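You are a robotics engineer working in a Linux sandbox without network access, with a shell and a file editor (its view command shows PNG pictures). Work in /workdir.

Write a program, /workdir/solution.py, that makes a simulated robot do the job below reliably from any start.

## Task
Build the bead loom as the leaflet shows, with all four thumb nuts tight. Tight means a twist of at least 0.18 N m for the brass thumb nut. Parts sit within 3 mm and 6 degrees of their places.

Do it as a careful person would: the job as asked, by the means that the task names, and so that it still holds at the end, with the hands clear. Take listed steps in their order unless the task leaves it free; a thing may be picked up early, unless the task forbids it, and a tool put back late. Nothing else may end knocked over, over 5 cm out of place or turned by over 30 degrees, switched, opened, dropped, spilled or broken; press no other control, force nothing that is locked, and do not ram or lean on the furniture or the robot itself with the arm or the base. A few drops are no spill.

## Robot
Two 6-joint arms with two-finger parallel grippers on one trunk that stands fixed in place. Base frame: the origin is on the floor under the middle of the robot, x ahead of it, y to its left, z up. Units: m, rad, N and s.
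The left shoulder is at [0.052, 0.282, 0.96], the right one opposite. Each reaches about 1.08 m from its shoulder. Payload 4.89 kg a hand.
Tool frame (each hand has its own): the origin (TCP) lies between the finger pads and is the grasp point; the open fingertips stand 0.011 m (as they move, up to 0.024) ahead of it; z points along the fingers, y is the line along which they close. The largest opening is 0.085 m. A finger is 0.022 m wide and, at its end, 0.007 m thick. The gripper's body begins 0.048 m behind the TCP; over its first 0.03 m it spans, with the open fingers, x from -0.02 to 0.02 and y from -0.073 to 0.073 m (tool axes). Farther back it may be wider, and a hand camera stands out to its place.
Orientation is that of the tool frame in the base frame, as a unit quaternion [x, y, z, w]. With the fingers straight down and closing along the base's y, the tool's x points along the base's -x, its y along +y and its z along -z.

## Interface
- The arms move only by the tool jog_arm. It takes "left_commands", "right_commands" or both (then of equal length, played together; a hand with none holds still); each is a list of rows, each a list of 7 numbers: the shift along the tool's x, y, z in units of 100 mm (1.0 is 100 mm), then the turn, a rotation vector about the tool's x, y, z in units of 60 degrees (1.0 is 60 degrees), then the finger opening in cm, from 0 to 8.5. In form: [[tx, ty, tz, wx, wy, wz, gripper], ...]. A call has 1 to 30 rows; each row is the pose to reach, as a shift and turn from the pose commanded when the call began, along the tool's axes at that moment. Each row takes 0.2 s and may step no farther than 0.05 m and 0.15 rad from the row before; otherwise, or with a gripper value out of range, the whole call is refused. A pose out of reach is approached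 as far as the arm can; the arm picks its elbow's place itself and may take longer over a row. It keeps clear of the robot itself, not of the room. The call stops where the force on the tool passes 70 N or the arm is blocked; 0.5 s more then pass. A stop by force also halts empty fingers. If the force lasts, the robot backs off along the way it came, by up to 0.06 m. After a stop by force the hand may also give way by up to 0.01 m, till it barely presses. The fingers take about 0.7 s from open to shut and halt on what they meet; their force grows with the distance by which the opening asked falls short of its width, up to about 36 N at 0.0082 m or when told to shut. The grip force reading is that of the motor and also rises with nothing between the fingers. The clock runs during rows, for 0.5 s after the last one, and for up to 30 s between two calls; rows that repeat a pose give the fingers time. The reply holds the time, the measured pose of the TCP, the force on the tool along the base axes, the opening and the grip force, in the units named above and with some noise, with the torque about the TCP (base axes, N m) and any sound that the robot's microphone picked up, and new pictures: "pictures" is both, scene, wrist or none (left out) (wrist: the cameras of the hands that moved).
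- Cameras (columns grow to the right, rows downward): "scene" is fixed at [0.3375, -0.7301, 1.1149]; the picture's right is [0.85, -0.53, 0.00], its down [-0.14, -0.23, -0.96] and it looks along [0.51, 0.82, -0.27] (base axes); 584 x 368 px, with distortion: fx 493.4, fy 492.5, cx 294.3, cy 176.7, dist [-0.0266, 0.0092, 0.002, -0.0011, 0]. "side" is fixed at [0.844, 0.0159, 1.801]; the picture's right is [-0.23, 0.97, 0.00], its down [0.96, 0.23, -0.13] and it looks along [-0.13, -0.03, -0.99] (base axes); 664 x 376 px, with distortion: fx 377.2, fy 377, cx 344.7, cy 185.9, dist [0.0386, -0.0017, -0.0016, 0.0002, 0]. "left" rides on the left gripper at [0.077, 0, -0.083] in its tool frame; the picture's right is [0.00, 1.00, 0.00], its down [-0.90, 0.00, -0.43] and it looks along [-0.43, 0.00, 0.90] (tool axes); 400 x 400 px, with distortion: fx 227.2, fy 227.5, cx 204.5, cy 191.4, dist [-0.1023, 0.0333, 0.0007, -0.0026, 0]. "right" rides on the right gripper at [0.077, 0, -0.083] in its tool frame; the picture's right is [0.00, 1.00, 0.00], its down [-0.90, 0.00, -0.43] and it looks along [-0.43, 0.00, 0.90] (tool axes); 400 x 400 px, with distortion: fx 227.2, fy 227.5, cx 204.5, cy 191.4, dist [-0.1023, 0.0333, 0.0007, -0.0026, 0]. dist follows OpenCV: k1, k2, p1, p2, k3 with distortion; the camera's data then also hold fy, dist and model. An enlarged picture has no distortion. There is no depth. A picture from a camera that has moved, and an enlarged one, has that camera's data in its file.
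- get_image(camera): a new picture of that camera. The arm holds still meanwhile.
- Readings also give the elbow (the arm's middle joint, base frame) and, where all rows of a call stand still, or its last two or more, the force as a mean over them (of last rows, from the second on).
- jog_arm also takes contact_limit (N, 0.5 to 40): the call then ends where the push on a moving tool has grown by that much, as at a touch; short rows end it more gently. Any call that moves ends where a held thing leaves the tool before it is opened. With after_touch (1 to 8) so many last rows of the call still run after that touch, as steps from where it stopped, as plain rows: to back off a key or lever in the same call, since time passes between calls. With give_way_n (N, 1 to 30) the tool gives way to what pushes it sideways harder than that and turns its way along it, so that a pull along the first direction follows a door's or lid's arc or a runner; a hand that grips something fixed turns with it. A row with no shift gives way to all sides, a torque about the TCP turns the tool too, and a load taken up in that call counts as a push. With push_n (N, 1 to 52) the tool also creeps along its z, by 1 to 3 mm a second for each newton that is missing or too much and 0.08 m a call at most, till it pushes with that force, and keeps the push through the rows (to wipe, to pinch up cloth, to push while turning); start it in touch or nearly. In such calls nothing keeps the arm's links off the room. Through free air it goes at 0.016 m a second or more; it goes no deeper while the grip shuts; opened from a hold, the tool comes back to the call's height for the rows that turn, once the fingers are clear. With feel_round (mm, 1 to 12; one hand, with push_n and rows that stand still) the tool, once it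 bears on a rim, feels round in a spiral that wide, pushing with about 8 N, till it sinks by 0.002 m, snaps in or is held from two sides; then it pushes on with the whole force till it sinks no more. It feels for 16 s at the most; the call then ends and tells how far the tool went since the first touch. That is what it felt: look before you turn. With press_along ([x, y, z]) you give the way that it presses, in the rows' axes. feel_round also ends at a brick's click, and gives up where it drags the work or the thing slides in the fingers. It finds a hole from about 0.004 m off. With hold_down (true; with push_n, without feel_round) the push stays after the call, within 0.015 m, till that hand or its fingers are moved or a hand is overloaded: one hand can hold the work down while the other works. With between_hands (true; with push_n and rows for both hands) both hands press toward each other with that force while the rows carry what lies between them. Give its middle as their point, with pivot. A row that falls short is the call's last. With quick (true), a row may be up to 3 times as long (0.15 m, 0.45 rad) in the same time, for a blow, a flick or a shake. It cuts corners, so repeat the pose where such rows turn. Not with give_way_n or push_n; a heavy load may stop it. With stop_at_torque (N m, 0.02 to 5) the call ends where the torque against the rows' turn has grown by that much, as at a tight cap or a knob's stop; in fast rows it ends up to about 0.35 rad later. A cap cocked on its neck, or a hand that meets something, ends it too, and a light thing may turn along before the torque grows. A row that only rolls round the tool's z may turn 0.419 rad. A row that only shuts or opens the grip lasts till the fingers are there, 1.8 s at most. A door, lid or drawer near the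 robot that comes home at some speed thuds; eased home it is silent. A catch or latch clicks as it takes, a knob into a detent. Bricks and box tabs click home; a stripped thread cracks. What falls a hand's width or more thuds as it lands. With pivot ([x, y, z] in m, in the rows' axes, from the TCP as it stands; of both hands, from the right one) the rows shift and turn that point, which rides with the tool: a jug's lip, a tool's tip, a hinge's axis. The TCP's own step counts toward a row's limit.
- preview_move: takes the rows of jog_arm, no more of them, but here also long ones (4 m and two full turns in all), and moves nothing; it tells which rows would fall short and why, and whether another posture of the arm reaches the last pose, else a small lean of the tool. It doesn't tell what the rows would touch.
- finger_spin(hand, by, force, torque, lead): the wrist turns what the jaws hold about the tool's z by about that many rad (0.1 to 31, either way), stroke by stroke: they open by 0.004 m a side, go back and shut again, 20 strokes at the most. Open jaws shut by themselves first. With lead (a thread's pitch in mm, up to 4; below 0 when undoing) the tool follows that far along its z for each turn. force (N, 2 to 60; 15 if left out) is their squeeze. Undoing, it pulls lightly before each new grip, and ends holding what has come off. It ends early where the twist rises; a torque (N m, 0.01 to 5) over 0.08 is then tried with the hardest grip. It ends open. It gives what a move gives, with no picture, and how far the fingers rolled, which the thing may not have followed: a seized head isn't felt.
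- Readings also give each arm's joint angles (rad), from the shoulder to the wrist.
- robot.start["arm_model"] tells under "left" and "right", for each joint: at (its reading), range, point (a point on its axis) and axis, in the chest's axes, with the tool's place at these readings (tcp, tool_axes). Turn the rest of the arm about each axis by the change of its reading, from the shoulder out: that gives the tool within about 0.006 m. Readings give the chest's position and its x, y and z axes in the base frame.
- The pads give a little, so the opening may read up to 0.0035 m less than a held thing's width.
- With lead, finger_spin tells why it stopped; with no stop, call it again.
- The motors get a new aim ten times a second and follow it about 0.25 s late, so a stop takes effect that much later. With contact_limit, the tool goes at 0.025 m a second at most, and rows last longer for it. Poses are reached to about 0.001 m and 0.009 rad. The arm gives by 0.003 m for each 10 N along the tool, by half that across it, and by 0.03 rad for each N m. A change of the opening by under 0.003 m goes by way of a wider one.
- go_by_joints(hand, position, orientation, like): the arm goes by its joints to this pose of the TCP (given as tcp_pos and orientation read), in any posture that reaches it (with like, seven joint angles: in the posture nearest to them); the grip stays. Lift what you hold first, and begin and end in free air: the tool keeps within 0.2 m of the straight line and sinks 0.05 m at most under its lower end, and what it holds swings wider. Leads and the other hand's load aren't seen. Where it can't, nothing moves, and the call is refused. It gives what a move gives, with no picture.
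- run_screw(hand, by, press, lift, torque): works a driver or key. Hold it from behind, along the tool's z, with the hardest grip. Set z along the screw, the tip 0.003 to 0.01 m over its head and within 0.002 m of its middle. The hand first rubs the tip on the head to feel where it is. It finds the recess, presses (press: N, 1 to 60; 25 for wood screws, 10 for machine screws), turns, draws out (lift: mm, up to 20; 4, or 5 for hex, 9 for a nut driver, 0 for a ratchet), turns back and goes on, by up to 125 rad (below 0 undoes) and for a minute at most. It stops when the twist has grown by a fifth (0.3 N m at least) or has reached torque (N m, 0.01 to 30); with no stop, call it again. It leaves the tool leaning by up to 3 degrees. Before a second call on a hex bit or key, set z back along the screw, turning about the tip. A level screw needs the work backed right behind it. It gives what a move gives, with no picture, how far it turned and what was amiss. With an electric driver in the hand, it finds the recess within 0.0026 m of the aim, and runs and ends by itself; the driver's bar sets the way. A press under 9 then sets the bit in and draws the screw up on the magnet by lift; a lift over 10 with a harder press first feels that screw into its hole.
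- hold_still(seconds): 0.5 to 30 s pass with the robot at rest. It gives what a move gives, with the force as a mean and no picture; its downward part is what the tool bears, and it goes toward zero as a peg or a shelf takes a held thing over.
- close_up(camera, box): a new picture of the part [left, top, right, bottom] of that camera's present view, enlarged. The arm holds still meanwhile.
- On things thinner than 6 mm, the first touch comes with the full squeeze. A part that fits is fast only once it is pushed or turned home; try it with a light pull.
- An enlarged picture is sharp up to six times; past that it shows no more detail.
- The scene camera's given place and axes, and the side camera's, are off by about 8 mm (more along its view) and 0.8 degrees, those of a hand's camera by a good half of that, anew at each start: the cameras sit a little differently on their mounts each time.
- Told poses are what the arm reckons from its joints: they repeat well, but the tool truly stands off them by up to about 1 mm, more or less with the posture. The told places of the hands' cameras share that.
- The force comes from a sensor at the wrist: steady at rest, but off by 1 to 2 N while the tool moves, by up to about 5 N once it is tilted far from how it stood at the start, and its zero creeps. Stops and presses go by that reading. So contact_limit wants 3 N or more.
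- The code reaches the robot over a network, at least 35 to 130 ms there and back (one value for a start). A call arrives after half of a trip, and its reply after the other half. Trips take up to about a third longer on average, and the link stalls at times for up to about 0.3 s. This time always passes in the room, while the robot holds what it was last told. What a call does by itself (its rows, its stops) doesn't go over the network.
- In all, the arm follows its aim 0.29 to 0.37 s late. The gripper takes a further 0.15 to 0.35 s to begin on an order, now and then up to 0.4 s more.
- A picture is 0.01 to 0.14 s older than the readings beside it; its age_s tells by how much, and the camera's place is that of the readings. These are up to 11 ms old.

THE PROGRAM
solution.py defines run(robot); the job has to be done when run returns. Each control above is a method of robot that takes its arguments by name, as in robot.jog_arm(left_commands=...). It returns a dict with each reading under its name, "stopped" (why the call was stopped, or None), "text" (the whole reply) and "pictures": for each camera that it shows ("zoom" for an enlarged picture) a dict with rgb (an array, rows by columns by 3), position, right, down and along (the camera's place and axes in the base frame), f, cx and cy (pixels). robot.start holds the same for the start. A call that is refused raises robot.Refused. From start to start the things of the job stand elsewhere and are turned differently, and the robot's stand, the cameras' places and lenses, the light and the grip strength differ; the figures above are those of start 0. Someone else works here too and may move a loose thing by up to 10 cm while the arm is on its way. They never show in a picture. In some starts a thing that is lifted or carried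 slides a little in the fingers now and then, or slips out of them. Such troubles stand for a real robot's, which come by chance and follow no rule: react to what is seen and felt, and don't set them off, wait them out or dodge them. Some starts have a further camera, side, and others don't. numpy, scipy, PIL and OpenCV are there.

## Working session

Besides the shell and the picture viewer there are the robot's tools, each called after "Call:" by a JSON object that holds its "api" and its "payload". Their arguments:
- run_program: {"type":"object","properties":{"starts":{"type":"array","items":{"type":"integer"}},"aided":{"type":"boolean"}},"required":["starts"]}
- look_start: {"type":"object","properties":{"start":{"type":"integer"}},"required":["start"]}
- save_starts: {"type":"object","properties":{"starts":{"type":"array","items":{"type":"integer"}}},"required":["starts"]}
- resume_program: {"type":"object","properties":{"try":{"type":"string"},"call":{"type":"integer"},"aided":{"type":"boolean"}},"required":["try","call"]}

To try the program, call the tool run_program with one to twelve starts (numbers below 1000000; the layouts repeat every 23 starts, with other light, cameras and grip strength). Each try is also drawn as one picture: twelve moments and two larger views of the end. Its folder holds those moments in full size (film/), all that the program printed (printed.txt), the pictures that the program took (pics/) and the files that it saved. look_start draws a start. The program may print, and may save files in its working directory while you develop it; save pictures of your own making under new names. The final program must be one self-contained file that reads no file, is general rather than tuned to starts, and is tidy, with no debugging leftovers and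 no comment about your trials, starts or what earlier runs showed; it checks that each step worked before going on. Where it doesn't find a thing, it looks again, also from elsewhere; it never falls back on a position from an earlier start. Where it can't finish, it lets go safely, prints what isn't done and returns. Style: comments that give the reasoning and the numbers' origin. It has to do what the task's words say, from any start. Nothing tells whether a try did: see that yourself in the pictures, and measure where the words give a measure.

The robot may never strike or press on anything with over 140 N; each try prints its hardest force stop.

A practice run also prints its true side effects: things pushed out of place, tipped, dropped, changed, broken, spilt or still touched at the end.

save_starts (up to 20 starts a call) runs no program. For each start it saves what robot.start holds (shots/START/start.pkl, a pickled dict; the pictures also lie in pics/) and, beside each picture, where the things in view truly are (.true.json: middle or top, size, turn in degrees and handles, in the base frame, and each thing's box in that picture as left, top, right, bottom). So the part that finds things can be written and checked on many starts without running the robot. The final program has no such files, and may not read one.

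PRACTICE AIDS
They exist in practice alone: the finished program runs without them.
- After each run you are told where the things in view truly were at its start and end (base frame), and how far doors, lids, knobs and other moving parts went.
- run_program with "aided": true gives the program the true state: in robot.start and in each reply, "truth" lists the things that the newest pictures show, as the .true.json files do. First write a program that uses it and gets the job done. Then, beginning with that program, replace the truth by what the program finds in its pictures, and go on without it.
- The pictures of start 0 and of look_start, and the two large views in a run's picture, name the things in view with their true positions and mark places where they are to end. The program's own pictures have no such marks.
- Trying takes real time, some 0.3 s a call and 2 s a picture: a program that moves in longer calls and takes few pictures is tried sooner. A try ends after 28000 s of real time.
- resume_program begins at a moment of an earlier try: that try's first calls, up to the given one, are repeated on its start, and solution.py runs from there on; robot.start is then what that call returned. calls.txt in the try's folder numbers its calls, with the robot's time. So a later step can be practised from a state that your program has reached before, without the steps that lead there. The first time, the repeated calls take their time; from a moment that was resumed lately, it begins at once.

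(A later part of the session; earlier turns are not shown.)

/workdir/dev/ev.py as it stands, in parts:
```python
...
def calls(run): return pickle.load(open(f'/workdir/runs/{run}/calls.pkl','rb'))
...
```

Call:
{"api": "run_program", "payload": {"starts": [0,2,5,11,12,17], "aided": true}}

```text
start 0: the program ran to its end; ended at 831 s after 419 calls; force stops 0; side effects: none; picture: runs/017_start0/film.png
truly, at the start (base frame, m): bead loom base middle [0.875, 0.025, 0.792], turned -90.0 degrees; teal bead dish middle [0.698, 0.022, 0.759], turned 77.0 degrees; notched loom side middle [0.81, 0.215, 0.775], turned 0.0 degrees; loom cap rail middle [0.81, -0.165, 0.762], turned 0.0 degrees; warp roller middle [0.885, 0.334, 0.766], turned -90.0 degrees; coil bar middle [0.885, -0.281, 0.766], turned -90.0 degrees; notched loom side middle [0.81, 0.27, 0.775], turned 0.0 degrees; loom cap rail middle [0.81, -0.215, 0.762], turned 0.0 degrees; warp roller middle [0.75, 0.334, 0.766], turned -90.0 degrees; coil bar middle [0.75, -0.281, 0.766], turned -90.0 degrees; brass thumb nut middle [0.769, -0.048, 0.757], turned -61.0 degrees; brass thumb nut middle [0.635, -0.098, 0.749], turned -35.0 degrees; brass thumb nut middle [0.748, -0.11, 0.757], turned 47.0 degrees; brass thumb nut middle [0.63, -0.033, 0.747], turned 70.0 degrees; blue bead board middle [0.81, 0.025, 0.753], turned -90.0 degrees
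truly, at the end (base frame, m): bead loom base middle [0.803, 0.018, 0.792], turned -89.0 degrees; teal bead dish middle [0.698, 0.022, 0.759], turned 77.0 degrees; notched loom side middle [0.81, 0.215, 0.775], turned 0.0 degrees; loom cap rail middle [0.81, -0.165, 0.762], turned 0.0 degrees; warp roller middle [0.885, 0.334, 0.766], turned -90.0 degrees; coil bar middle [0.885, -0.281, 0.766], turned -90.0 degrees; notched loom side middle [0.81, 0.27, 0.775], turned 0.0 degrees; loom cap rail middle [0.81, -0.215, 0.762], turned 0.0 degrees; warp roller middle [0.75, 0.334, 0.766], turned -90.0 degrees; coil bar middle [0.75, -0.281, 0.766], turned -90.0 degrees; brass thumb nut middle [0.71, 0.125, 0.757], turned -45.0 degrees; brass thumb nut middle [0.635, -0.098, 0.749], turned -35.0 degrees; brass thumb nut middle [0.751, -0.375, 0.747], turned 18.0 degrees; brass thumb nut middle [0.63, -0.033, 0.747], turned 70.0 degrees
Trouble: the nut is not where it was expected.
Trouble: the fingers touched something on their way to the dish.
Trouble: the fingers touched something on their way to the dish.
Trouble: the fingers touched something on their way to the dish.
Trouble: the fingers touched something on their way to the dish.
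Trouble: the fingers touched something on their way to the dish.
Trouble: the fingers touched something on their way to the dish.
Trouble: the fingers touched something on their way to the dish.
Trouble: the fingers touched something on their way to the dish.
Trouble: the fingers touched something on their way to the dish.
Trouble: the fingers touched something on their way to the dish.
Trouble: the fingers touched something on their way to the dish.
Trouble: the fingers touched something on their way to the dish.
Trouble: the fingers touched something on their way to the dish.
Not done: dish not fitted, side not fitted, side not fitted, roller not fitted, roller not fitted, coil bar not fitted, coil bar not fitted, rail not fitted, rail not fitted, nut not fitted, nut not fitted, nut not fitted, nut not fitted.
t 830.6 calls 420 cpu 160

start 2: the program ran to its end; ended at 1488 s after 848 calls; force stops 0; side effects: none; picture: runs/017_start2/film.png
truly, at the start (base frame, m): bead loom base middle [0.672, 0.566, 0.792], turned -45.0 degrees; teal bead dish middle [0.52, 0.52, 0.759], turned -45.0 degrees; notched loom side middle [0.491, 0.654, 0.775], turned 45.0 degrees; loom cap rail middle [0.76, 0.385, 0.762], turned 45.0 degrees; warp roller middle [0.46, 0.791, 0.766], turned -45.0 degrees; coil bar middle [0.895, 0.356, 0.766], turned -45.0 degrees; notched loom side middle [0.387, 0.659, 0.775], turned 45.0 degrees; loom cap rail middle [0.795, 0.35, 0.762], turned 45.0 degrees; warp roller middle [0.365, 0.696, 0.766], turned -45.0 degrees; coil bar middle [0.8, 0.261, 0.766], turned -45.0 degrees; brass thumb nut middle [0.669, 0.355, 0.757], turned -149.0 degrees; brass thumb nut middle [0.573, 0.296, 0.747], turned 41.0 degrees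; brass thumb nut middle [0.467, 0.409, 0.747], turned 28.0 degrees; brass thumb nut middle [0.799, 0.195, 0.757], turned 78.0 degrees
truly, at the end (base frame, m): bead loom base middle [0.671, 0.562, 0.792], turned -44.0 degrees; teal bead dish middle [0.671, 0.563, 0.776], turned -44.0 degrees; notched loom side middle [0.644, 0.534, 0.792], turned -44.0 degrees; loom cap rail middle [0.699, 0.591, 0.821], turned -44.0 degrees; warp roller middle [0.59, 0.641, 0.791], turned -44.0 degrees; coil bar middle [0.614, 0.618, 0.811], turned -44.0 degrees; notched loom side middle [0.699, 0.592, 0.792], turned -44.0 degrees; loom cap rail middle [0.643, 0.534, 0.821], turned -44.0 degrees; warp roller middle [0.752, 0.485, 0.791], turned -44.0 degrees; coil bar middle [0.729, 0.508, 0.811], turned -44.0 degrees; brass thumb nut middle [0.663, 0.626, 0.833], turned 48.0 degrees; brass thumb nut middle [0.679, 0.499, 0.833], turned 175.0 degrees; brass thumb nut middle [0.735, 0.556, 0.833], turned 170.0 degrees; brass thumb nut middle [0.607, 0.568, 0.833], turned -112.0 degrees; blue bead board middle [0.626, 0.52, 0.753], turned -45.0 degrees
Trouble: the left arm was stopped (stopped in row 8 (left hand): the held thing left the tool; the commanded pose is now the measured one).
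The loom is built and all four nuts are tight.
t 1487.8 calls 849 cpu 39

start 5: the program ran to its end; ended at 1297 s after 603 calls; force stops 0; side effects: none; picture: runs/017_start5/film.png
truly, at the start (base frame, m): bead loom base middle [0.925, -0.025, 0.792], turned -90.0 degrees; teal bead dish middle [0.678, -0.109, 0.755], turned -88.0 degrees; notched loom side middle [0.86, 0.165, 0.775], turned 0.0 degrees; loom cap rail middle [0.86, -0.215, 0.762], turned 0.0 degrees; warp roller middle [0.935, 0.284, 0.766], turned -90.0 degrees; coil bar middle [0.935, -0.331, 0.766], turned -90.0 degrees; notched loom side middle [0.913, 0.386, 0.748], turned 173.0 degrees; loom cap rail middle [0.86, -0.265, 0.762], turned 0.0 degrees; warp roller middle [0.8, 0.284, 0.766], turned -90.0 degrees; coil bar middle [0.8, -0.331, 0.766], turned -90.0 degrees; brass thumb nut middle [0.739, -0.371, 0.757], turned 146.0 degrees; brass thumb nut middle [0.818, -0.096, 0.757], turned 141.0 degrees; brass thumb nut middle [0.685, 0.135, 0.749], turned -81.0 degrees; brass thumb nut middle [0.837, -0.039, 0.757], turned -26.0 degrees
truly, at the end (base frame, m): bead loom base middle [0.803, -0.016, 0.792], turned -89.0 degrees; teal bead dish middle [0.804, -0.016, 0.776], turned -89.0 degrees; notched loom side middle [0.844, -0.015, 0.792], turned -89.0 degrees; loom cap rail middle [0.763, -0.017, 0.821], turned 91.0 degrees; warp roller middle [0.806, -0.128, 0.791], turned -89.0 degrees; coil bar middle [0.802, 0.064, 0.811], turned -89.0 degrees; notched loom side middle [0.763, -0.017, 0.792], turned 91.0 degrees; loom cap rail middle [0.843, -0.015, 0.821], turned 91.0 degrees; warp roller middle [0.801, 0.097, 0.791], turned -89.0 degrees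; coil bar middle [0.806, -0.095, 0.811], turned -89.0 degrees; brass thumb nut middle [0.844, -0.065, 0.833], turned -51.0 degrees; brass thumb nut middle [0.762, 0.033, 0.833], turned -61.0 degrees; brass thumb nut middle [0.764, -0.067, 0.833], turned 35.0 degrees; brass thumb nut middle [0.842, 0.035, 0.833], turned 120.0 degrees
Trouble: the rail is not between the fingers.
Trouble: the right arm was stopped (stopped in row 2 (right hand): the held thing left the tool; the commanded pose is now the measured one).
Trouble: the nut is not down on the rail.
The loom is built and all four nuts are tight.
t 1297.1 calls 604 cpu 41

start 11: the program ran to its end; ended at 1405 s after 838 calls; force stops 0; side effects: none; picture: runs/017_start11/film.png
truly, at the start (base frame, m): bead loom base middle [0.925, 0.075, 0.792], turned -90.0 degrees; teal bead dish middle [0.747, 0.118, 0.759], turned 147.0 degrees; notched loom side middle [0.86, 0.265, 0.775], turned 0.0 degrees; loom cap rail middle [0.86, -0.115, 0.762], turned 0.0 degrees; warp roller middle [0.935, 0.384, 0.766], turned -90.0 degrees; coil bar middle [0.935, -0.231, 0.766], turned -90.0 degrees; notched loom side middle [0.828, 0.337, 0.775], turned 6.0 degrees; loom cap rail middle [0.86, -0.165, 0.762], turned 0.0 degrees; warp roller middle [0.8, 0.384, 0.766], turned -90.0 degrees; coil bar middle [0.8, -0.231, 0.766], turned -90.0 degrees; brass thumb nut middle [0.687, 0.272, 0.751], turned -155.0 degrees; brass thumb nut middle [0.697, -0.034, 0.757], turned 81.0 degrees; brass thumb nut middle [0.799, -0.068, 0.757], turned 12.0 degrees; brass thumb nut middle [0.76, -0.295, 0.749], turned -76.0 degrees; blue bead board middle [0.86, 0.075, 0.753], turned -90.0 degrees
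truly, at the end (base frame, m): bead loom base middle [0.784, 0.051, 0.792], turned -91.0 degrees; teal bead dish middle [0.784, 0.052, 0.776], turned 89.0 degrees; notched loom side middle [0.824, 0.05, 0.792], turned -91.0 degrees; loom cap rail middle [0.745, 0.053, 0.821], turned 89.0 degrees; warp roller middle [0.782, -0.061, 0.791], turned -92.0 degrees; coil bar middle [0.783, -0.029, 0.811], turned -92.0 degrees; notched loom side middle [0.745, 0.052, 0.792], turned -91.0 degrees; loom cap rail middle [0.824, 0.05, 0.821], turned 89.0 degrees; warp roller middle [0.788, 0.163, 0.791], turned -92.0 degrees; coil bar middle [0.787, 0.13, 0.811], turned -92.0 degrees; brass thumb nut middle [0.743, 0.002, 0.833], turned -54.0 degrees; brass thumb nut middle [0.825, 0.1, 0.833], turned -154.0 degrees; brass thumb nut middle [0.823, 0.0, 0.833], turned 130.0 degrees; brass thumb nut middle [0.745, 0.102, 0.833], turned -177.0 degrees
Trouble: no nut was found that can be taken.
The loom is built and all four nuts are tight.
t 1404.7 calls 839 cpu 47

start 12: the program ran to its end; ended at 4012 s after 2018 calls; force stops 0; side effects: none; picture: runs/017_start12/film.png
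truly, at the start (base frame, m): bead loom base middle [0.925, 0.025, 0.792], turned -90.0 degrees; teal bead dish middle [0.806, 0.038, 0.759], turned -67.0 degrees; notched loom side middle [0.86, 0.215, 0.775], turned 0.0 degrees; loom cap rail middle [0.86, -0.165, 0.762], turned 0.0 degrees; warp roller middle [0.935, 0.334, 0.766], turned -90.0 degrees; coil bar middle [0.935, -0.281, 0.766], turned -90.0 degrees; notched loom side middle [0.945, 0.425, 0.748], turned 179.0 degrees; loom cap rail middle [0.86, -0.215, 0.762], turned 0.0 degrees; warp roller middle [0.8, 0.334, 0.766], turned -90.0 degrees; coil bar middle [0.8, -0.281, 0.766], turned -90.0 degrees; brass thumb nut middle [0.682, -0.247, 0.749], turned 83.0 degrees; brass thumb nut middle [0.836, -0.088, 0.757], turned -27.0 degrees; brass thumb nut middle [0.678, 0.028, 0.747], turned -176.0 degrees; brass thumb nut middle [0.686, 0.187, 0.751], turned -117.0 degrees
truly, at the end (base frame, m): bead loom base middle [0.795, 0.008, 0.792], turned -87.0 degrees; teal bead dish middle [0.797, 0.009, 0.776], turned -87.0 degrees; notched loom side middle [0.835, 0.01, 0.792], turned -87.0 degrees; loom cap rail middle [0.755, 0.005, 0.821], turned 93.0 degrees; warp roller middle [0.802, -0.103, 0.791], turned -87.0 degrees; coil bar middle [0.792, 0.087, 0.811], turned -87.0 degrees; notched loom side middle [0.756, 0.006, 0.792], turned 93.0 degrees; loom cap rail middle [0.835, 0.01, 0.821], turned 93.0 degrees; warp roller middle [0.79, 0.119, 0.791], turned -87.0 degrees; coil bar middle [0.8, -0.071, 0.811], turned -87.0 degrees; brass thumb nut middle [0.752, 0.055, 0.833], turned -120.0 degrees; brass thumb nut middle [0.832, 0.06, 0.833], turned 116.0 degrees; brass thumb nut middle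 [0.838, -0.04, 0.833], turned -11.0 degrees; brass thumb nut middle [0.758, -0.044, 0.833], turned -15.0 degrees
Trouble: the nut is not where it was expected.
Trouble: no nut was found that can be taken.
Trouble: the work does not get on.
Trouble: the work does not get on.
The loom is built and all four nuts are tight.
t 4011.9 calls 2019 cpu 94

start 17: the program ran to its end; ended at 1854 s after 979 calls; force stops 0; side effects: none; picture: runs/017_start17/film.png
truly, at the start (base frame, m): bead loom base middle [0.875, 0.075, 0.792], turned -90.0 degrees; teal bead dish middle [0.699, 0.455, 0.755], turned -172.0 degrees; notched loom side middle [0.81, 0.265, 0.775], turned 0.0 degrees; loom cap rail middle [0.81, -0.115, 0.762], turned 0.0 degrees; warp roller middle [0.885, 0.384, 0.766], turned -90.0 degrees; coil bar middle [0.885, -0.231, 0.766], turned -90.0 degrees; notched loom side middle [0.81, 0.32, 0.775], turned 0.0 degrees; loom cap rail middle [0.81, -0.165, 0.762], turned 0.0 degrees; warp roller middle [0.75, 0.384, 0.766], turned -90.0 degrees; coil bar middle [0.75, -0.231, 0.766], turned -90.0 degrees; brass thumb nut middle [0.736, 0.229, 0.757], turned 17.0 degrees; brass thumb nut middle [0.767, -0.3, 0.747], turned -22.0 degrees; brass thumb nut middle [0.79, 0.156, 0.757], turned -2.0 degrees; brass thumb nut middle [0.637, 0.285, 0.751], turned 156.0 degrees
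truly, at the end (base frame, m): bead loom base middle [0.783, 0.05, 0.792], turned -90.0 degrees; teal bead dish middle [0.783, 0.051, 0.776], turned 90.0 degrees; notched loom side middle [0.823, 0.05, 0.792], turned -90.0 degrees; loom cap rail middle [0.744, 0.05, 0.821], turned 90.0 degrees; warp roller middle [0.784, -0.062, 0.791], turned -89.0 degrees; coil bar middle [0.783, 0.129, 0.811], turned -90.0 degrees; notched loom side middle [0.744, 0.05, 0.792], turned -90.0 degrees; loom cap rail middle [0.823, 0.05, 0.821], turned 90.0 degrees; warp roller middle [0.783, 0.162, 0.791], turned -90.0 degrees; coil bar middle [0.784, -0.03, 0.811], turned -90.0 degrees; brass thumb nut middle [0.823, 0.1, 0.833], turned -177.0 degrees; brass thumb nut middle [0.743, -0.001, 0.833], turned -129.0 degrees; brass thumb nut middle [0.823, 0.0, 0.833], turned 128.0 degrees; brass thumb nut middle [0.743, 0.099, 0.833], turned -76.0 degrees
Trouble: the nut is not where it was expected.
Trouble: the nut is not down on the rail.
Trouble: the nut is not down on the rail.
Trouble: the nut is not down on the rail.
Trouble: the nut is not down on the rail.
Trouble: the nut is not down on the rail.
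Trouble: the nut is not down on the rail.
The loom is built and all four nuts are tight.
t 1853.6 calls 980 cpu 74
```

```bash
cd /workdir; ls runs | tail -8; grep -n "fingers touched" runs/017_start0/log.txt | head -2; sed -n 1,135p runs/017_start0/log.txt | grep -v "get_image\|^    #[0-9]* t=[0-9.]* [LR] [0-9]*rows  " | cut -c1-210
```

```text
016_start7
016_start9
017_start0
017_start11
017_start12
017_start17
017_start2
017_start5
171:    !! the fingers touched something on their way to the dish
172:  !! the fingers touched something on their way to the dish
> free_hands
  #1 t=1.8 L 2rows  [ 586.3  253.4 1048. ] F [ 0.2  0.1 -0.4] Tz -0.010 w 85.0 j 0.06 
  #2 t=4.1 L 7rows  [ 460.   419.7 1010.3] F [ 0.4  0.2 -0.4] Tz -0.010 w 85.0 j -0.34 
  #3 t=5.2 R 2rows  [ 511.7 -307.8 1116.2] F [0.  0.2 0.7] Tz 0.010 w 85.0 j -0.05 
  #4 t=7.2 R 6rows  [ 459.4 -420.  1010.5] F [-0.4  1.   0.9] Tz 0.020 w 85.0 j -0.34 
> find_bench
  > survey T[810.  20. 750.]/-0.0/0.0
> take_stock .
  > sits_in 0 . = 0.0017 
    side@[810.1 214.5 775.1] yaw 0.0 tilt 0.0 s=0.84 err [ 0.1 -0.5  0.1] true yaw 0.0 tilt 0
    side@[810.2 269.4 775.1] yaw -0.0 tilt 0.0 s=0.82 err [ 0.2 -0.6  0.1] true yaw 0.0 tilt 0
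    dish@[698.1  21.7 759.1] yaw 76.6 tilt 0.0 s=0.93 err [ 0.1 -0.3  0.1] true yaw 77.0 tilt 0
    rail@[ 809.8 -165.3  762.1] yaw 0.0 tilt 0.0 s=0.99 err [-0.2 -0.3  0.1] true yaw 0.0 tilt 0
    rail@[ 809.8 -215.3  762.1] yaw -0.0 tilt 0.0 s=0.83 err [-0.2 -0.3  0.1] true yaw 0.0 tilt 0
    roller@[750.2 333.8 766.1] yaw -0.3 tilt 0.0 s=0.82 err [ 0.2 -0.2  0.1] true yaw -90.0 tilt 15
    roller@[884.2 333.5 766.1] yaw 0.1 tilt 0.0 s=0.75 err [-0.8 -0.5  0.1] true yaw -90.0 tilt 15
    coil bar@[ 749.4 -280.7  766.1] yaw -0.2 tilt 0.0 s=0.66 err [-0.6  0.3  0.1] true yaw -90.0 tilt 15
    coil bar@[ 883.7 -280.7  766.1] yaw 0.4 tilt 0.0 s=0.61 err [-1.3  0.3  0.1] true yaw -90.0 tilt 15
    nut@[634.9 -98.3 748.8] yaw -80.8 tilt 21.7 s=0.90 err [-0.1 -0.3 -0.2] true yaw -35.0 tilt 22
    nut@[768.5 -48.2 757.1] yaw -10.3 tilt 0.0 s=0.92 err [-0.5 -0.2  0.1] true yaw -61.0 tilt 0
    nut@[629.6 -33.2 747.1] yaw -2.6 tilt 0.0 s=0.83 err [-0.4 -0.2  0.1] true yaw 70.0 tilt 0
    nut@[ 747.7 -110.4  757.1] yaw 3.9 tilt 0.0 s=0.89 err [-0.3 -0.4  0.1] true yaw 47.0 tilt 0
> move_base T[804.8  16.6 750.1]/90.0/0.0
  > relocate [left nut@[768.5 -48.2 757.1] yaw -10.3 tilt 0.0 s=0.92 err [-0.5 -0.2  0.1] true yaw -61.0 tilt 0 cost 0.00 lean 0.00]
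    > fetch [left nut@[768.5 -48.2 757.1] yaw -10.3 tilt 0.0 s=0.92 err [-0.5 -0.2  0.1] true yaw -61.0 tilt 0 cost 0.00 lean 0.00]
      #26 t=53.5 R 14rows  [ 460.5 -419.7 1010. ] F [ 0.5 -0.2  0.1] Tz 0.010 w 85.0 j -0.35 
      #27 t=58.4 L 21rows  [769.  -48.3 805.2] F [ 0.3  0.1 -0.2] Tz 0.010 w 42.5 j -0.02 
      > sight left nut@[768.5 -48.2 757.1] yaw -10.3 tilt 0.0 s=0.92 err [  2.5 -45.2   0.1] true yaw -61.0 tilt 1
        #28 t=None close_up {'camera': 'left', 'box': [135, 152, 257, 274]}
        !! the nut is not where it was expected
      !! the nut is not where it was expected
    !! the nut is not where it was expected
  !! the nut is not where it was expected
> free_hands
  #29 t=60.4 L 5rows  [768.7 -48.  871.1] F [ 0.5 -0.1 -0.3] Tz -0.020 w 42.5 j -0.02 
  #30 t=64.7 L 18rows  [ 460.   420.6 1009.6] F [ 0.5 -0.3  0.1] Tz -0.010 w 42.5 j -0.35 
> take_stock .
  > survey T[809.8  24.6 750.1]/0.0/0.0
  > sits_in 0 . = 0.0015 
    side@[810.1 214.5 775.1] yaw -0.0 tilt 0.0 s=0.86 err [ 0.1 -0.5  0.1] true yaw 0.0 tilt 0
    side@[810.2 269.4 775.1] yaw -0.1 tilt 0.0 s=0.82 err [ 0.2 -0.6  0.1] true yaw 0.0 tilt 0
    dish@[698.   21.7 759.1] yaw 76.8 tilt 0.0 s=0.89 err [ 0.  -0.3  0.1] true yaw 77.0 tilt 0
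    rail@[ 809.8 -165.1  762.1] yaw 0.0 tilt 0.0 s=0.91 err [-0.2 -0.1  0.1] true yaw 0.0 tilt 0
    rail@[ 809.8 -215.1  762.1] yaw 0.1 tilt 0.0 s=0.82 err [-0.2 -0.1  0.1] true yaw 0.0 tilt 0
    roller@[749.9 333.  766.1] yaw -0.2 tilt 0.0 s=0.78 err [-0.1 -1.   0.1] true yaw -90.0 tilt 15
    roller@[883.9 333.  766.1] yaw -0.7 tilt 0.0 s=0.73 err [-1.1 -1.   0.1] true yaw -90.0 tilt 15
    coil bar@[ 749.2 -280.9  766.1] yaw -0.1 tilt 0.0 s=0.68 err [-0.8  0.1  0.1] true yaw -90.0 tilt 15
    coil bar@[ 884.5 -282.2  766.1] yaw -3.0 tilt 0.0 s=0.60 err [-0.5 -1.2  0.1] true yaw -90.0 tilt 15
    nut@[635.4 -98.4 749.2] yaw -83.4 tilt 21.9 s=0.89 err [ 0.4 -0.4  0.2] true yaw -35.0 tilt 22
    nut@[764.2  15.6 757.1] yaw 4.3 tilt 0.0 s=0.89 err [-0.8 -0.4  0.1] true yaw -56.0 tilt 0
    nut@[629.4 -33.3 747.1] yaw -13.5 tilt 0.0 s=0.82 err [-0.6 -0.3  0.1] true yaw 70.0 tilt 0
    nut@[ 747.6 -110.   757.1] yaw -0.7 tilt 0.0 s=0.88 err [-0.4 -0.   0.1] true yaw 47.0 tilt 0
> move_base T[804.8  16.6 750.1]/90.0/0.0
  > relocate [right nut@[764.2  15.6 757.1] yaw 4.3 tilt 0.0 s=0.89 err [-0.8 -0.4  0.1] true yaw -56.0 tilt 0 cost 0.00 lean 0.00]
    > fetch [right nut@[764.2  15.6 757.1] yaw 4.3 tilt 0.0 s=0.89 err [-0.8 -0.4  0.1] true yaw -56.0 tilt 0 cost 0.00 lean 0.00]
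      #52 t=108.8 R 8rows  [764.5  15.  806.2] F [-0.2 -0.1  0.5] Tz 0.030 w 41.7 j 0.06 
      > sight right nut@[764.2  15.6 757.1] yaw 4.3 tilt 0.0 s=0.89 err [-0.8 -0.4  0.1] true yaw -56.0 tilt 0
        #53 t=None close_up {'camera': 'right', 'box': [137, 144, 264, 271]}
      < sight = T[764.2  15.7 757.1]/0.0/0.0 err [-0.8 -0.3  0.1] true yaw -56.0 tilt 0
      #54 t=110.1 R 2rows  [764.7  15.1 790.8] F [-0.6  0.   0.3] Tz 0.020 w 41.7 j 0.06 
      > take [right nut@[764.2  15.7 757.1] yaw 0.0 tilt 0.0 s=0.89 err [-0.8 -0.3  0.1] true yaw -56.0 tilt 0 cost 0.00 lean 0.00] T[764.2  15.7 778.6]/-160.7/0.0
        #55 t=111.6 R 4rows {'contact_limit': 4} [764.6  15.3 778.6] F [ 0.2 -0.1  0.6] Tz 0.000 w 41.7 j 0.06 
        #56 t=113.1 R 1rows  [764.6  15.3 778.5] F [0.1 0.1 0.3] Tz 0.020 w 25.4 j 0.06 
      #57 t=114.5 R 3rows  [764.6  15.3 790.6] F [-0.4  0.1 -0.6] Tz -0.010 w 25.4 j 0.06 
    < fetch = True 
    > set_down right T[709.7 124.5 778.6]/-150.0/0.0
      #58 t=117.1 R 9rows  [709.5 124.6 875.3] F [-0.2  0.1  0. ] Tz 0.010 w 25.4 j 0.01 
      #59 t=121.6 R 19rows {'contact_limit': 4} [709.7 124.7 784.3] F [-0.4  0.7  0.9] Tz 0.030 w 25.4 j 0.02 
      #60 t=123.3 R 6rows {'contact_limit': 4} [709.3 124.8 778.5] F [-0.4  0.2  1.7] Tz 0.010 w 25.4 j 0.02 STOP stopped in row 6 (right hand): the force on the tool changed by as muc
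      #61 t=124.7 R 1rows  [709.3 124.8 778.5] F [-0.5  0.1  1.3] Tz 0.010 w 35.1 j 0.02 
      #62 t=126.4 R 5rows  [709.4 124.8 871.5] F [-0.3  0.3  0.6] Tz 0.010 w 35.1 j 0.02 
      > sight right nut@[709.5 124.4 757.1] yaw 30.0 tilt 0.0 s=0.89 err [-0.5 -0.6  0.1] true yaw -45.0 tilt 0
        #63 t=None close_up {'camera': 'right', 'box': [156, 126, 246, 216]}
      < sight = T[710.1 125.2 757.1]/-3.6/0.0 err [0.1 0.2 0.1] true yaw -45.0 tilt 0
> move_base T[804.8  16.6 750.1]/90.0/0.0
  > relocate [right nut@[ 747.6 -110.   757.1] yaw -0.7 tilt 0.0 s=0.88 err [-0.4 -0.   0.1] true yaw 47.0 tilt 0 cost 0.00 lean 0.00]
    > fetch [right nut@[ 747.6 -110.   757.1] yaw -0.7 tilt 0.0 s=0.88 err [-0.4 -0.   0.1] true yaw 47.0 tilt 0 cost 0.00 lean 0.00]
      #64 t=129.8 R 11rows  [ 747.1 -109.9  805.8] F [-0.1  0.1  0.3] Tz 0.010 w 42.5 j -0.01 
      > sight right nut@[ 747.6 -110.   757.1] yaw -0.7 tilt 0.0 s=0.88 err [-0.4 -0.   0.1] true yaw 47.0 tilt 0
        #65 t=None close_up {'camera': 'right', 'box': [136, 145, 263, 272]}
      < sight = T[ 747.8 -110.   757.1]/0.0/0.0 err [-0.2 -0.   0.1] true yaw 47.0 tilt 0
      #66 t=131.1 R 2rows  [ 747.9 -109.9  790.8] F [-1.2 -0.1  1.2] Tz -0.010 w 42.5 j -0.01 
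      > take [right nut@[ 747.8 -110.   757.1] yaw 0.0 tilt 0.0 s=0.88 err [-0.2 -0.   0.1] true yaw 47.0 tilt 0 cost 0.00 lean 0.00] T[ 747.8 -110.   778.6]/-165.7/0.0
        #67 t=132.6 R 4rows {'contact_limit': 4} [ 747.6 -109.9  778.7] F [0.2 0.5 0.9] Tz 0.020 w 42.5 j -0.01 
        #68 t=134.5 R 1rows  [ 747.5 -109.9  778. ] F [-0.4  0.3  1. ] Tz 0.010 w 26.1 j -0.01 
      #69 t=135.9 R 3rows  [ 747.6 -109.9  790.5] F [-0.3  0.8 -0.4] Tz -0.010 w 26.1 j -0.01 
    < fetch = True 
    > set_down right T[ 749.9 -375.4  768.6]/165.0/0.0
      #70 t=139.2 R 13rows  [ 750.  -375.2  874.8] F [ 0.   0.4 -0.6] Tz 0.020 w 26.1 j 0.13 
      #71 t=144.2 R 21rows {'contact_limit': 4} [ 750.1 -375.2  774.8] F [-0.1  0.   0.3] Tz -0.010 w 26.1 j 0.13 
      #72 t=146.2 R 6rows {'contact_limit': 4} [ 750.2 -375.3  767.9] F [-0.1  0.3  1.6] Tz 0.000 w 26.1 j 0.13 STOP stopped in row 6 (right hand): the force on the tool changed by as muc
      #73 t=147.9 R 1rows  [ 750.2 -375.3  767.9] F [-0.3  0.5  1.1] Tz -0.010 w 35.9 j 0.13 
      #74 t=149.9 R 6rows  [ 749.8 -375.1  870.8] F [-0.3  0.2  0.2] Tz -0.030 w 35.9 j 0.13 
```

```bash
cd /workdir; sed -n 150,172p runs/017_start0/log.txt | cut -c1-230; echo; grep -h "> screw\|> resume_nut\|> start_nut\|stop_at_torque': 0.27\|nut_height =\|!!" runs/017_start2/log.txt | cut -c1-150 | head -90
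```

```text
        #81 t=163.6 L 1rows  [833.9 -25.7 811.3] F [1.3 2.1 1.1] Tz 0.000 w 5.9 j -0.30 
      #82 t=165.1 L 3rows  [833.6 -26.1 823.6] F [-0.1  0.5 -4.4] Tz 0.000 w 5.9 j -0.30 
    < fetch = True 
    > set_down left T[764.8 -33.4 812. ]/141.4/0.0
      #83 t=167.0 L 6rows  [764.  -33.8 823.8] F [ 0.5 -0.3 -4.6] Tz -0.010 w 5.9 j -0.27 
      #84 t=168.2 L 2rows {'contact_limit': 4} [764.  -34.1 817.3] F [ 0.3  0.2 -4.2] Tz 0.010 w 5.9 j -0.27 
      #85 t=170.2 L 6rows {'contact_limit': 4} [764.3 -33.7 811.2] F [ 0.4 -0.2 -1.8] Tz -0.010 w 5.9 j -0.27 STOP stopped in row 6 (left hand): the force on the tool changed by as much
      #86 t=171.5 L 1rows  [764.3 -33.6 811.3] F [0.3 0.2 0.2] Tz 0.000 w 16.0 j -0.27 
      #87 t=173.0 L 4rows  [764.4 -33.7 871.1] F [-0.1  0.3 -0.4] Tz 0.000 w 16.0 j -0.27 
      > sight left base@[805.2  16.2 750.8] yaw 90.0 tilt 0.0 s=0.89 err [ 2.2 -1.8  0.8] true yaw -89.0 tilt 0
        #88 t=None get_image {'camera': 'left'}
      < sight = T[803.5  16.9 750.1]/91.3/0.0 err [ 0.5 -1.1  0.1] true yaw -89.0 tilt 0
> fetch [right dish@[698.   21.7 759.1] yaw 76.8 tilt 0.0 s=0.89 err [ 0.  -0.3  0.1] true yaw 77.0 tilt 0 cost 0.00 lean 0.00]
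  #89 t=177.5 L 17rows  [ 459.7  419.8 1010.1] F [ 0.5 -0.2  0.1] Tz 0.000 w 16.0 j -0.34 
  #90 t=182.0 R 19rows  [698.2  22.2 802. ] F [0.3 0.1 1.2] Tz -0.010 w 74.9 j -0.91 
  > sight right dish@[698.   21.7 759.1] yaw 76.8 tilt 0.0 s=0.89 err [ 0.  -0.3  0.1] true yaw 77.0 tilt 0
    #91 t=None close_up {'camera': 'right', 'box': [60, 72, 340, 352]}
  < sight = T[697.4  22.4 759.1]/76.8/0.0 err [-0.6  0.4  0.1] true yaw 77.0 tilt 0
  #92 t=183.4 R 2rows  [697.3  22.5 787.4] F [-0.8  0.   0.6] Tz 0.000 w 74.9 j -0.91 
  > take [right dish@[697.4  22.4 759.1] yaw 76.8 tilt 0.0 s=0.89 err [-0.6  0.4  0.1] true yaw 77.0 tilt 0 cost 0.00 lean 0.00] T[697.4  22.4 772.6]/-103.2/0.0
    #93 t=185.0 R 4rows {'contact_limit': 4} [698.1  22.8 775.8] F [-0.1  0.8  1.6] Tz 0.010 w 74.9 j -0.91 STOP stopped in row 4 (right hand): the force on the tool changed by as muc
    !! the fingers touched something on their way to the dish
  !! the fingers touched something on their way to the dish

  !! the left arm was stopped (stopped in row 8 (left hand): the held thing left the tool; the commanded pose is now the measured one)
> start_nut [left nut@[799.2 195.2 756.9] yaw 40.9 tilt 0.0 s=0.96 err [  0.2   0.2 -13.1] true yaw 78.0 tilt 1 cost 0.00 lean 0.00] 12
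  > screw left 12 0.0058
    #216 t=435.8 L 30rows {'stop_at_torque': 0.27} [607.8 572.4 854.2] F [ 0.2  0.  -0.1] Tz -0.100 w 25.1 j 2.62 STOP stopped in row 9 (left hand): t
    < nut_height = 0.0017 
> start_nut [left nut@[466.6 409.3 746.9] yaw 57.2 tilt 0.0 s=0.84 err [ -0.4   1.3 -12.1] true yaw 29.0 tilt 1 cost 0.00 lean 0.00] 9
  > screw left 9 0.0065
    #248 t=533.5 L 30rows {'stop_at_torque': 0.27} [735.3 558.8 854.3] F [0.4 0.3 0.1] Tz -0.100 w 25.1 j 2.33 STOP stopped in row 16 (left hand): the
    < nut_height = 0.0010 
> start_nut [left nut@[573.8 296.9 746.9] yaw 49.4 tilt 0.0 s=0.81 err [ -0.2   1.9 -12.1] true yaw 40.0 tilt 1 cost 0.00 lean 0.00] 11
  > screw left 11 0.0062
    #280 t=630.7 L 30rows {'stop_at_torque': 0.27} [679.5 501.4 854.2] F [ 0.4  0.1 -0.1] Tz -0.090 w 25.1 j 2.52 STOP stopped in row 11 (left hand): 
    < nut_height = 0.0010 
> resume_nut 12
  < nut_height = 0.0025 
  > screw left 12 0.0025
    #291 t=646.1 L 30rows {'stop_at_torque': 0.27} [608.2 571.9 855. ] F [0.6 0.3 0. ] Tz -0.110 w 25.1 j 2.59 STOP stopped in row 9 (left hand): the 
    < nut_height = 0.0018 
> resume_nut 11
  < nut_height = 0.0023 
  > screw left 11 0.0023
    #302 t=662.0 L 30rows {'stop_at_torque': 0.27} [678.8 501.6 854.4] F [-0.1 -0.2  0.1] Tz -0.080 w 25.1 j 2.51 STOP stopped in row 11 (left hand): 
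    < nut_height = 0.0003 
> resume_nut 12
  < nut_height = 0.0019 
  > screw left 12 0.0019
    #313 t=677.8 L 30rows {'stop_at_torque': 0.27} [608.1 571.5 854.9] F [ 0.3  0.1 -0.1] Tz -0.100 w 25.1 j 2.57 STOP stopped in row 10 (left hand): 
    < nut_height = 0.0018 
> resume_nut 11
  < nut_height = 0.0020 
  > screw left 11 0.0020
    #324 t=693.7 L 30rows {'stop_at_torque': 0.27} [679.1 500.9 854.8] F [0.4 0.4 0. ] Tz -0.080 w 25.1 j 2.50 STOP stopped in row 12 (left hand): the
    < nut_height = 0.0012 
> resume_nut 12
  < nut_height = 0.0021 
  > screw left 12 0.0021
    #335 t=709.6 L 30rows {'stop_at_torque': 0.27} [607.6 571.5 854.9] F [0.8 0.2 0. ] Tz -0.080 w 25.1 j 2.55 STOP stopped in row 10 (left hand): the
    < nut_height = 0.0013 
> resume_nut 11
  < nut_height = 0.0013 
  > screw left 11 0.0013
    #344 t=721.6 L 30rows {'stop_at_torque': 0.27} [679.7 501.  855.8] F [ 0.7  0.4 -0.1] Tz -0.080 w 25.1 j 2.50 STOP stopped in row 12 (left hand): 
    < nut_height = 0.0013 
> resume_nut 12
  < nut_height = 0.0019 
  > screw left 12 0.0019
    #355 t=737.6 L 30rows {'stop_at_torque': 0.27} [607.1 571.1 854.7] F [0.4 0.5 0.4] Tz -0.070 w 25.1 j 2.54 STOP stopped in row 10 (left hand): the
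    < nut_height = 0.0013 
> resume_nut 11
  < nut_height = 0.0016 
  > screw left 11 0.0016
    #366 t=753.5 L 30rows {'stop_at_torque': 0.27} [678.8 500.8 854.4] F [ 0.6  0.7 -0.3] Tz -0.100 w 25.1 j 2.50 STOP stopped in row 12 (left hand): 
    < nut_height = -0.0015 
> resume_nut 12
  < nut_height = 0.0018 
  > screw left 12 0.0018
    #377 t=769.8 L 30rows {'stop_at_torque': 0.27} [607.7 570.7 854. ] F [ 0.5 -0.1 -0.2] Tz -0.080 w 25.1 j 2.54 STOP stopped in row 11 (left hand): 
    < nut_height = 0.0013 
> resume_nut 11
  < nut_height = 0.0020 
  > screw left 11 0.0020
    #388 t=786.1 L 30rows {'stop_at_torque': 0.27} [679.1 500.5 854.1] F [0.5 0.1 0.3] Tz -0.100 w 25.1 j 2.48 STOP stopped in row 12 (left hand): the
    < nut_height = 0.0009 
> resume_nut 12
  < nut_height = 0.0021 
  > screw left 12 0.0021
    #399 t=801.8 L 30rows {'stop_at_torque': 0.27} [607.4 570.6 854.6] F [0.3 0.2 0. ] Tz -0.080 w 25.1 j 2.53 STOP stopped in row 11 (left hand): the
    < nut_height = 0.0010 
> resume_nut 11
  < nut_height = 0.0017 
  > screw left 11 0.0017
    #410 t=818.2 L 30rows {'stop_at_torque': 0.27} [679.9 500.2 854.2] F [0.4 0.  0.1] Tz -0.100 w 25.1 j 2.47 STOP stopped in row 12 (left hand): the
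    < nut_height = 0.0000 
> resume_nut 12
  < nut_height = 0.0017 
  > screw left 12 0.0017
    #421 t=834.5 L 30rows {'stop_at_torque': 0.27} [607.4 570.3 854.3] F [0.8 0.2 0.2] Tz -0.060 w 25.1 j 2.53 STOP stopped in row 11 (left hand): the
    < nut_height = 0.0017 
> resume_nut 11
  < nut_height = 0.0018 
  > screw left 11 0.0018
    #432 t=851.1 L 30rows {'stop_at_torque': 0.27} [679.5 500.1 854.5] F [ 0.8  0.  -0.4] Tz -0.100 w 25.1 j 2.46 STOP stopped in row 13 (left hand): 
    < nut_height = 0.0007 
> resume_nut 12
  < nut_height = 0.0024 
  > screw left 12 0.0024
    #443 t=867.4 L 30rows {'stop_at_torque': 0.27} [607.7 570.4 854.2] F [0.3 0.1 0.3] Tz -0.100 w 25.1 j 2.53 STOP stopped in row 11 (left hand): the
    < nut_height = 0.0014 
> resume_nut 11
  < nut_height = 0.0019 
```

```bash
cd /workdir; n=$(grep -n "#291 " runs/017_start2/log.txt | cut -d: -f1); sed -n $((n-14)),$((n+32))p runs/017_start2/log.txt | cut -c1-190; cd dev; python3 - <<'E'
from ev import *
C=calls('017_start2')
for i,(m,a,r) in enumerate(C):
    if m=='close_up' and 200<i<520 and r.get('truth'):
        print(i,[(round(t['centre'][0]*1000),round(t['centre'][2]*1000),t['yaw']) for t in r['truth'] if 'nut' in t['name']],[t['yaw'] for t in r['truth'] if 'base' in t['name']])
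E
grep -h "stop_at_torque': 0.27" ../runs/016*/log.txt | cut -c1-150; grep -h "STOP" ../runs/016_start3/log.txt | grep torque | tail -2
```

```text
    > nut_height left 11
      #284 t=None close_up {'camera': 'left', 'box': [146, 151, 269, 274]}
    < nut_height = 0.0010 
> resume_nut 12
  #285 t=635.6 L 6rows  [607.2 571.  889.5] F [ 0.4 -0.2 -0.2] Tz -0.010 w 42.2 j 2.85 
  #286 t=None get_image {'camera': 'left'}
  > refit_loom . = 0.8138 base@[672.1 565.2 749.9] yaw 135.4 tilt 0.0 s=0.84 err [ 0.1  0.2 -0.1] true yaw -45.0 tilt 0
  > nut_height left 12
    #287 t=None close_up {'camera': 'left', 'box': [149, 144, 265, 260]}
  < nut_height = 0.0025 
  #288 t=639.0 L 11rows {'contact_limit': 4} [608.4 571.6 856.4] F [ 0.3 -0.2  0.1] Tz 0.010 w 42.2 j 2.85 
  > screw left 12 0.0025
    #289 t=640.9 L 30rows {'stop_at_torque': 0.12} [608.2 572.  856.6] F [-0.2 -0.1 -0.1] Tz 0.010 w 25.7 j 2.58 STOP stopped in row 5 (left hand): the torque grew by the amount asked; the
    #290 t=642.9 L 3rows  [608.2 571.8 854.9] F [ 0.2 -0.1  0.2] Tz 0.010 w 34.7 j 2.86 
    #291 t=646.1 L 30rows {'stop_at_torque': 0.27} [608.2 571.9 855. ] F [0.6 0.3 0. ] Tz -0.110 w 25.1 j 2.59 STOP stopped in row 9 (left hand): the torque grew by the amount asked; the
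    #292 t=647.4 L 1rows  [608.2 571.9 855. ] F [ 0.2 -0.1 -0.1] Tz -0.020 w 35.6 j 2.59 
    #293 t=648.6 L 2rows  [608.2 572.2 879.5] F [ 0.6  0.1 -0.2] Tz -0.020 w 35.6 j 2.59 
    #294 t=None get_image {'camera': 'left'}
    > refit_loom . = 0.7813 base@[671.9 565.6 749.9] yaw 135.3 tilt 0.0 s=0.84 err [-0.1  0.6 -0.1] true yaw -45.0 tilt 0
    > nut_height left 12
      #295 t=None close_up {'camera': 'left', 'box': [146, 150, 268, 272]}
    < nut_height = 0.0018 
> resume_nut 11
  #296 t=650.6 L 4rows  [680.2 502.4 888.9] F [-0.4  0.3 -0.4] Tz -0.030 w 42.2 j 2.85 
  #297 t=None get_image {'camera': 'left'}
  > refit_loom . = 0.7540 base@[671.5 564.9 749.9] yaw 135.6 tilt 0.0 s=0.84 err [-0.5 -0.1 -0.1] true yaw -45.0 tilt 0
  > nut_height left 11
    #298 t=None close_up {'camera': 'left', 'box': [151, 147, 267, 263]}
  < nut_height = 0.0023 
  #299 t=653.9 L 11rows {'contact_limit': 4} [679.6 501.4 856.4] F [-0.1 -0.2  0.3] Tz -0.010 w 42.2 j 2.85 
  > screw left 11 0.0023
    #300 t=656.1 L 30rows {'stop_at_torque': 0.12} [679.7 501.3 856.4] F [0.1 0.1 0.3] Tz -0.050 w 25.1 j 2.54 STOP stopped in row 4 (left hand): the torque grew by the amount asked; the
    #301 t=657.9 L 3rows  [679.6 501.5 854.5] F [ 0.4 -0.1  0.2] Tz 0.010 w 34.7 j 2.85 
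    #302 t=662.0 L 30rows {'stop_at_torque': 0.27} [678.8 501.6 854.4] F [-0.1 -0.2  0.1] Tz -0.080 w 25.1 j 2.51 STOP stopped in row 11 (left hand): the torque grew by the amount asked; th
    #303 t=663.4 L 1rows  [678.8 501.6 854.4] F [0.2 0.  0.1] Tz -0.010 w 35.6 j 2.51 
    #304 t=664.5 L 2rows  [678.8 501.5 879. ] F [ 0.6  0.1 -0.4] Tz -0.020 w 35.6 j 2.51 
    #305 t=None get_image {'camera': 'left'}
    > refit_loom . = 0.8263 base@[671.4 564.7 749.9] yaw 135.5 tilt 0.0 s=0.84 err [-0.6 -0.3 -0.1] true yaw -45.0 tilt 0
    > nut_height left 11
      #306 t=None close_up {'camera': 'left', 'box': [146, 149, 269, 273]}
    < nut_height = 0.0003 
> resume_nut 12
  #307 t=666.8 L 6rows  [606.9 570.7 888.9] F [ 0.5 -0.4 -0.2] Tz -0.010 w 42.2 j 2.85 
  #308 t=None get_image {'camera': 'left'}
  > refit_loom . = 0.7907 base@[671.9 565.  749.9] yaw 135.4 tilt 0.0 s=0.84 err [-0.1 -0.  -0.1] true yaw -45.0 tilt 0
  > nut_height left 12
    #309 t=None close_up {'camera': 'left', 'box': [148, 144, 265, 260]}
220 [(669, 757, -149.0), (573, 747, 41.0), (467, 747, 28.0), (608, 833, -103.0)] [-45.0]
222 [(669, 757, -149.0), (573, 747, 41.0), (467, 747, 28.0), (608, 833, -103.0)] [-45.0]
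230 [(669, 757, -149.0), (573, 747, 41.0), (736, 869, -168.0), (608, 833, -103.0)] [-45.0]
252 [(669, 757, -149.0), (573, 747, 41.0), (736, 833, 174.0), (608, 833, -103.0)] [-45.0]
254 [(669, 757, -149.0), (573, 747, 41.0), (736, 833, 174.0), (608, 833, -103.0)] [-45.0]
262 [(669, 757, -149.0), (681, 868, -157.0), (736, 833, 174.0), (608, 833, -103.0)] [-45.0]
284 [(669, 757, -149.0), (679, 833, -178.0), (736, 833, 174.0), (608, 833, -103.0)] [-45.0]
287 [(669, 757, -149.0), (679, 833, -178.0), (736, 833, 174.0), (608, 833, -103.0)] [-45.0]
295 [(669, 757, -149.0), (679, 833, -178.0), (736, 833, 174.0), (608, 833, -106.0)] [-45.0]
298 [(669, 757, -149.0), (679, 833, -178.0), (736, 833, 174.0), (608, 833, -106.0)] [-45.0]
306 [(669, 757, -149.0), (679, 833, -179.0), (736, 833, 174.0), (608, 833, -106.0)] [-45.0]
309 [(669, 757, -149.0), (679, 833, -179.0), (736, 833, 174.0), (608, 833, -106.0)] [-45.0]
317 [(669, 757, -149.0), (679, 833, -179.0), (735, 833, 174.0), (608, 833, -107.0)] [-45.0]
320 [(669, 757, -149.0), (679, 833, -179.0), (735, 833, 174.0), (608, 833, -107.0)] [-45.0]
328 [(669, 757, -149.0), (679, 833, -179.0), (735, 833, 174.0), (608, 833, -107.0)] [-45.0]
331 [(669, 757, -149.0), (679, 833, -179.0), (735, 833, 174.0), (608, 833, -107.0)] [-45.0]
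339 [(669, 757, -149.0), (679, 833, -179.0), (735, 833, 174.0), (608, 833, -107.0)] [-45.0]
342 [(669, 757, -149.0), (679, 833, -179.0), (735, 833, 174.0), (608, 833, -107.0)] [-45.0]
348 [(669, 757, -149.0), (679, 833, -180.0), (735, 833, 174.0), (608, 833, -107.0)] [-45.0]
351 [(669, 757, -149.0), (679, 833, -180.0), (735, 833, 174.0), (608, 833, -107.0)] [-45.0]
359 [(669, 757, -149.0), (679, 833, -180.0), (735, 833, 174.0), (608, 833, -108.0)] [-45.0]
362 [(669, 757, -149.0), (679, 833, -180.0), (735, 833, 174.0), (608, 833, -108.0)] [-45.0]
370 [(669, 757, -149.0), (679, 833, 180.0), (735, 833, 174.0), (608, 833, -108.0)] [-45.0]
373 [(669, 757, -149.0), (679, 833, 180.0), (735, 833, 174.0), (608, 833, -108.0)] [-45.0]
381 [(669, 757, -149.0), (679, 833, 180.0), (735, 833, 174.0), (608, 833, -108.0)] [-45.0]
384 [(669, 757, -149.0), (679, 833, 180.0), (735, 833, 174.0), (608, 833, -108.0)] [-45.0]
392 [(669, 757, -149.0), (679, 833, 179.0), (735, 833, 174.0), (608, 833, -108.0)] [-45.0]
395 [(669, 757, -149.0), (679, 833, 179.0), (735, 833, 174.0), (608, 833, -108.0)] [-45.0]
403 [(669, 757, -149.0), (679, 833, 179.0), (735, 833, 174.0), (608, 833, -108.0)] [-45.0]
406 [(669, 757, -149.0), (679, 833, 179.0), (735, 833, 174.0), (608, 833, -108.0)] [-45.0]
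414 [(669, 757, -149.0), (679, 833, 179.0), (735, 833, 174.0), (608, 833, -108.0)] [-45.0]
417 [(669, 757, -149.0), (679, 833, 179.0), (735, 833, 174.0), (608, 833, -108.0)] [-45.0]
425 [(669, 757, -149.0), (679, 833, 179.0), (735, 833, 174.0), (608, 833, -109.0)] [-44.0]
428 [(669, 757, -149.0), (679, 833, 179.0), (735, 833, 174.0), (608, 833, -109.0)] [-44.0]
436 [(669, 757, -149.0), (679, 833, 178.0), (735, 833, 174.0), (608, 833, -109.0)] [-45.0]
439 [(669, 757, -149.0), (679, 833, 178.0), (735, 833, 174.0), (608, 833, -109.0)] [-45.0]
447 [(669, 757, -149.0), (679, 833, 178.0), (735, 833, 174.0), (608, 833, -109.0)] [-44.0]
450 [(669, 757, -149.0), (679, 833, 178.0), (735, 833, 174.0), (608, 833, -109.0)] [-44.0]
458 [(669, 757, -149.0), (679, 833, 178.0), (735, 833, 174.0), (608, 833, -109.0)] [-44.0]
461 [(669, 757, -149.0), (679, 833, 178.0), (735, 833, 174.0), (608, 833, -109.0)] [-44.0]
469 [(669, 757, -149.0), (679, 833, 178.0), (735, 833, 175.0), (608, 833, -109.0)] [-44.0]
472 [(669, 757, -149.0), (679, 833, 178.0), (735, 833, 175.0), (608, 833, -109.0)] [-44.0]
480 [(669, 757, -149.0), (679, 833, 177.0), (735, 833, 175.0), (608, 833, -109.0)] [-44.0]
483 [(669, 757, -149.0), (679, 833, 177.0), (735, 833, 175.0), (608, 833, -109.0)] [-44.0]
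491 [(669, 757, -149.0), (679, 833, 177.0), (735, 833, 175.0), (608, 833, -110.0)] [-44.0]
494 [(669, 757, -149.0), (679, 833, 177.0), (735, 833, 175.0), (608, 833, -110.0)] [-44.0]
502 [(669, 757, -149.0), (679, 833, 177.0), (735, 833, 175.0), (608, 833, -110.0)] [-44.0]
505 [(669, 757, -149.0), (679, 833, 177.0), (735, 833, 175.0), (608, 833, -110.0)] [-44.0]
513 [(669, 757, -149.0), (679, 833, 177.0), (735, 833, 175.0), (607, 833, -110.0)] [-44.0]
516 [(669, 757, -149.0), (679, 833, 177.0), (735, 833, 175.0), (607, 833, -110.0)] [-44.0]
    #393 t=807.6 L 30rows {'stop_at_torque': 0.27} [797.4  50.1 855.1] F [-0.1  0.7  0. ] Tz -0.030 w 25.3 j 2.44 STOP stopped in row 14 (left hand): 
    #423 t=899.3 L 30rows {'stop_at_torque': 0.27} [799.2 149.3 855. ] F [-0.1  0.4  0. ] Tz -0.150 w 25.3 j 2.32 STOP stopped in row 16 (left hand): 
    #453 t=985.2 L 30rows {'stop_at_torque': 0.27} [717.9  49.4 854.5] F [ 0.1 -0.1 -0.3] Tz -0.240 w 25.3 j 2.74 STOP stopped in row 6 (left hand): t
    #485 t=1081.7 R 30rows {'stop_at_torque': 0.27} [722.2 151.9 855.6] F [-0.2  1.3 -0.7] Tz -0.150 w 25.3 j -2.83 STOP stopped in row 4 (right hand)
    #237 t=464.6 R 30rows {'stop_at_torque': 0.27} [846.4 -25.9 855.1] F [0.3 0.8 0. ] Tz -0.260 w 26.0 j -2.80 STOP stopped in row 4 (right hand): th
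    #297 t=607.2 L 30rows {'stop_at_torque': 0.27} [846.6  73.2 856.3] F [-0.1 -1.2 -0.9] Tz -0.160 w 25.2 j 2.47 STOP stopped in row 13 (left hand): 
    #358 t=744.8 R 30rows {'stop_at_torque': 0.27} [768.  -25.8 855.3] F [-0.1  0.   0.8] Tz -0.140 w 25.2 j -2.49 STOP stopped in row 13 (right hand)
    #440 t=920.6 L 30rows {'stop_at_torque': 0.27} [770.   78.  855.3] F [-0.1 -0.7  0.3] Tz -0.130 w 25.2 j 2.32 STOP stopped in row 16 (left hand): 
    #344 t=691.8 L 30rows {'stop_at_torque': 0.27} [854.   49.6 853.9] F [-0.9 -0.1  1. ] Tz -0.200 w 25.9 j 2.83 STOP stopped in row 4 (left hand): t
    #417 t=854.7 R 30rows {'stop_at_torque': 0.27} [850.6 -55.3 854.3] F [-1.5 -0.2  0.8] Tz -0.190 w 25.6 j -2.88 STOP stopped in row 4 (right hand):
    #477 t=999.7 L 30rows {'stop_at_torque': 0.27} [775.   47.4 854.4] F [0.4 0.3 0.6] Tz -0.130 w 25.2 j 2.30 STOP stopped in row 18 (left hand): the
    #523 t=1118.9 R 30rows {'stop_at_torque': 0.27} [771.7 -56.  854.3] F [0.  0.2 0.7] Tz -0.170 w 25.2 j -2.47 STOP stopped in row 13 (right hand): 
    #438 t=911.5 L 15rows {'stop_at_torque': 0.12} [770.2  77.6 856.2] F [ 0.3 -3.7 -0.3] Tz -0.030 w 25.2 j -0.98 STOP stopped in row 13 (left hand): the torque grew by the amount asked; th
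    #440 t=920.6 L 30rows {'stop_at_torque': 0.27} [770.   78.  855.3] F [-0.1 -0.7  0.3] Tz -0.130 w 25.2 j 2.32 STOP stopped in row 16 (left hand): the torque grew by the amount asked; th
```

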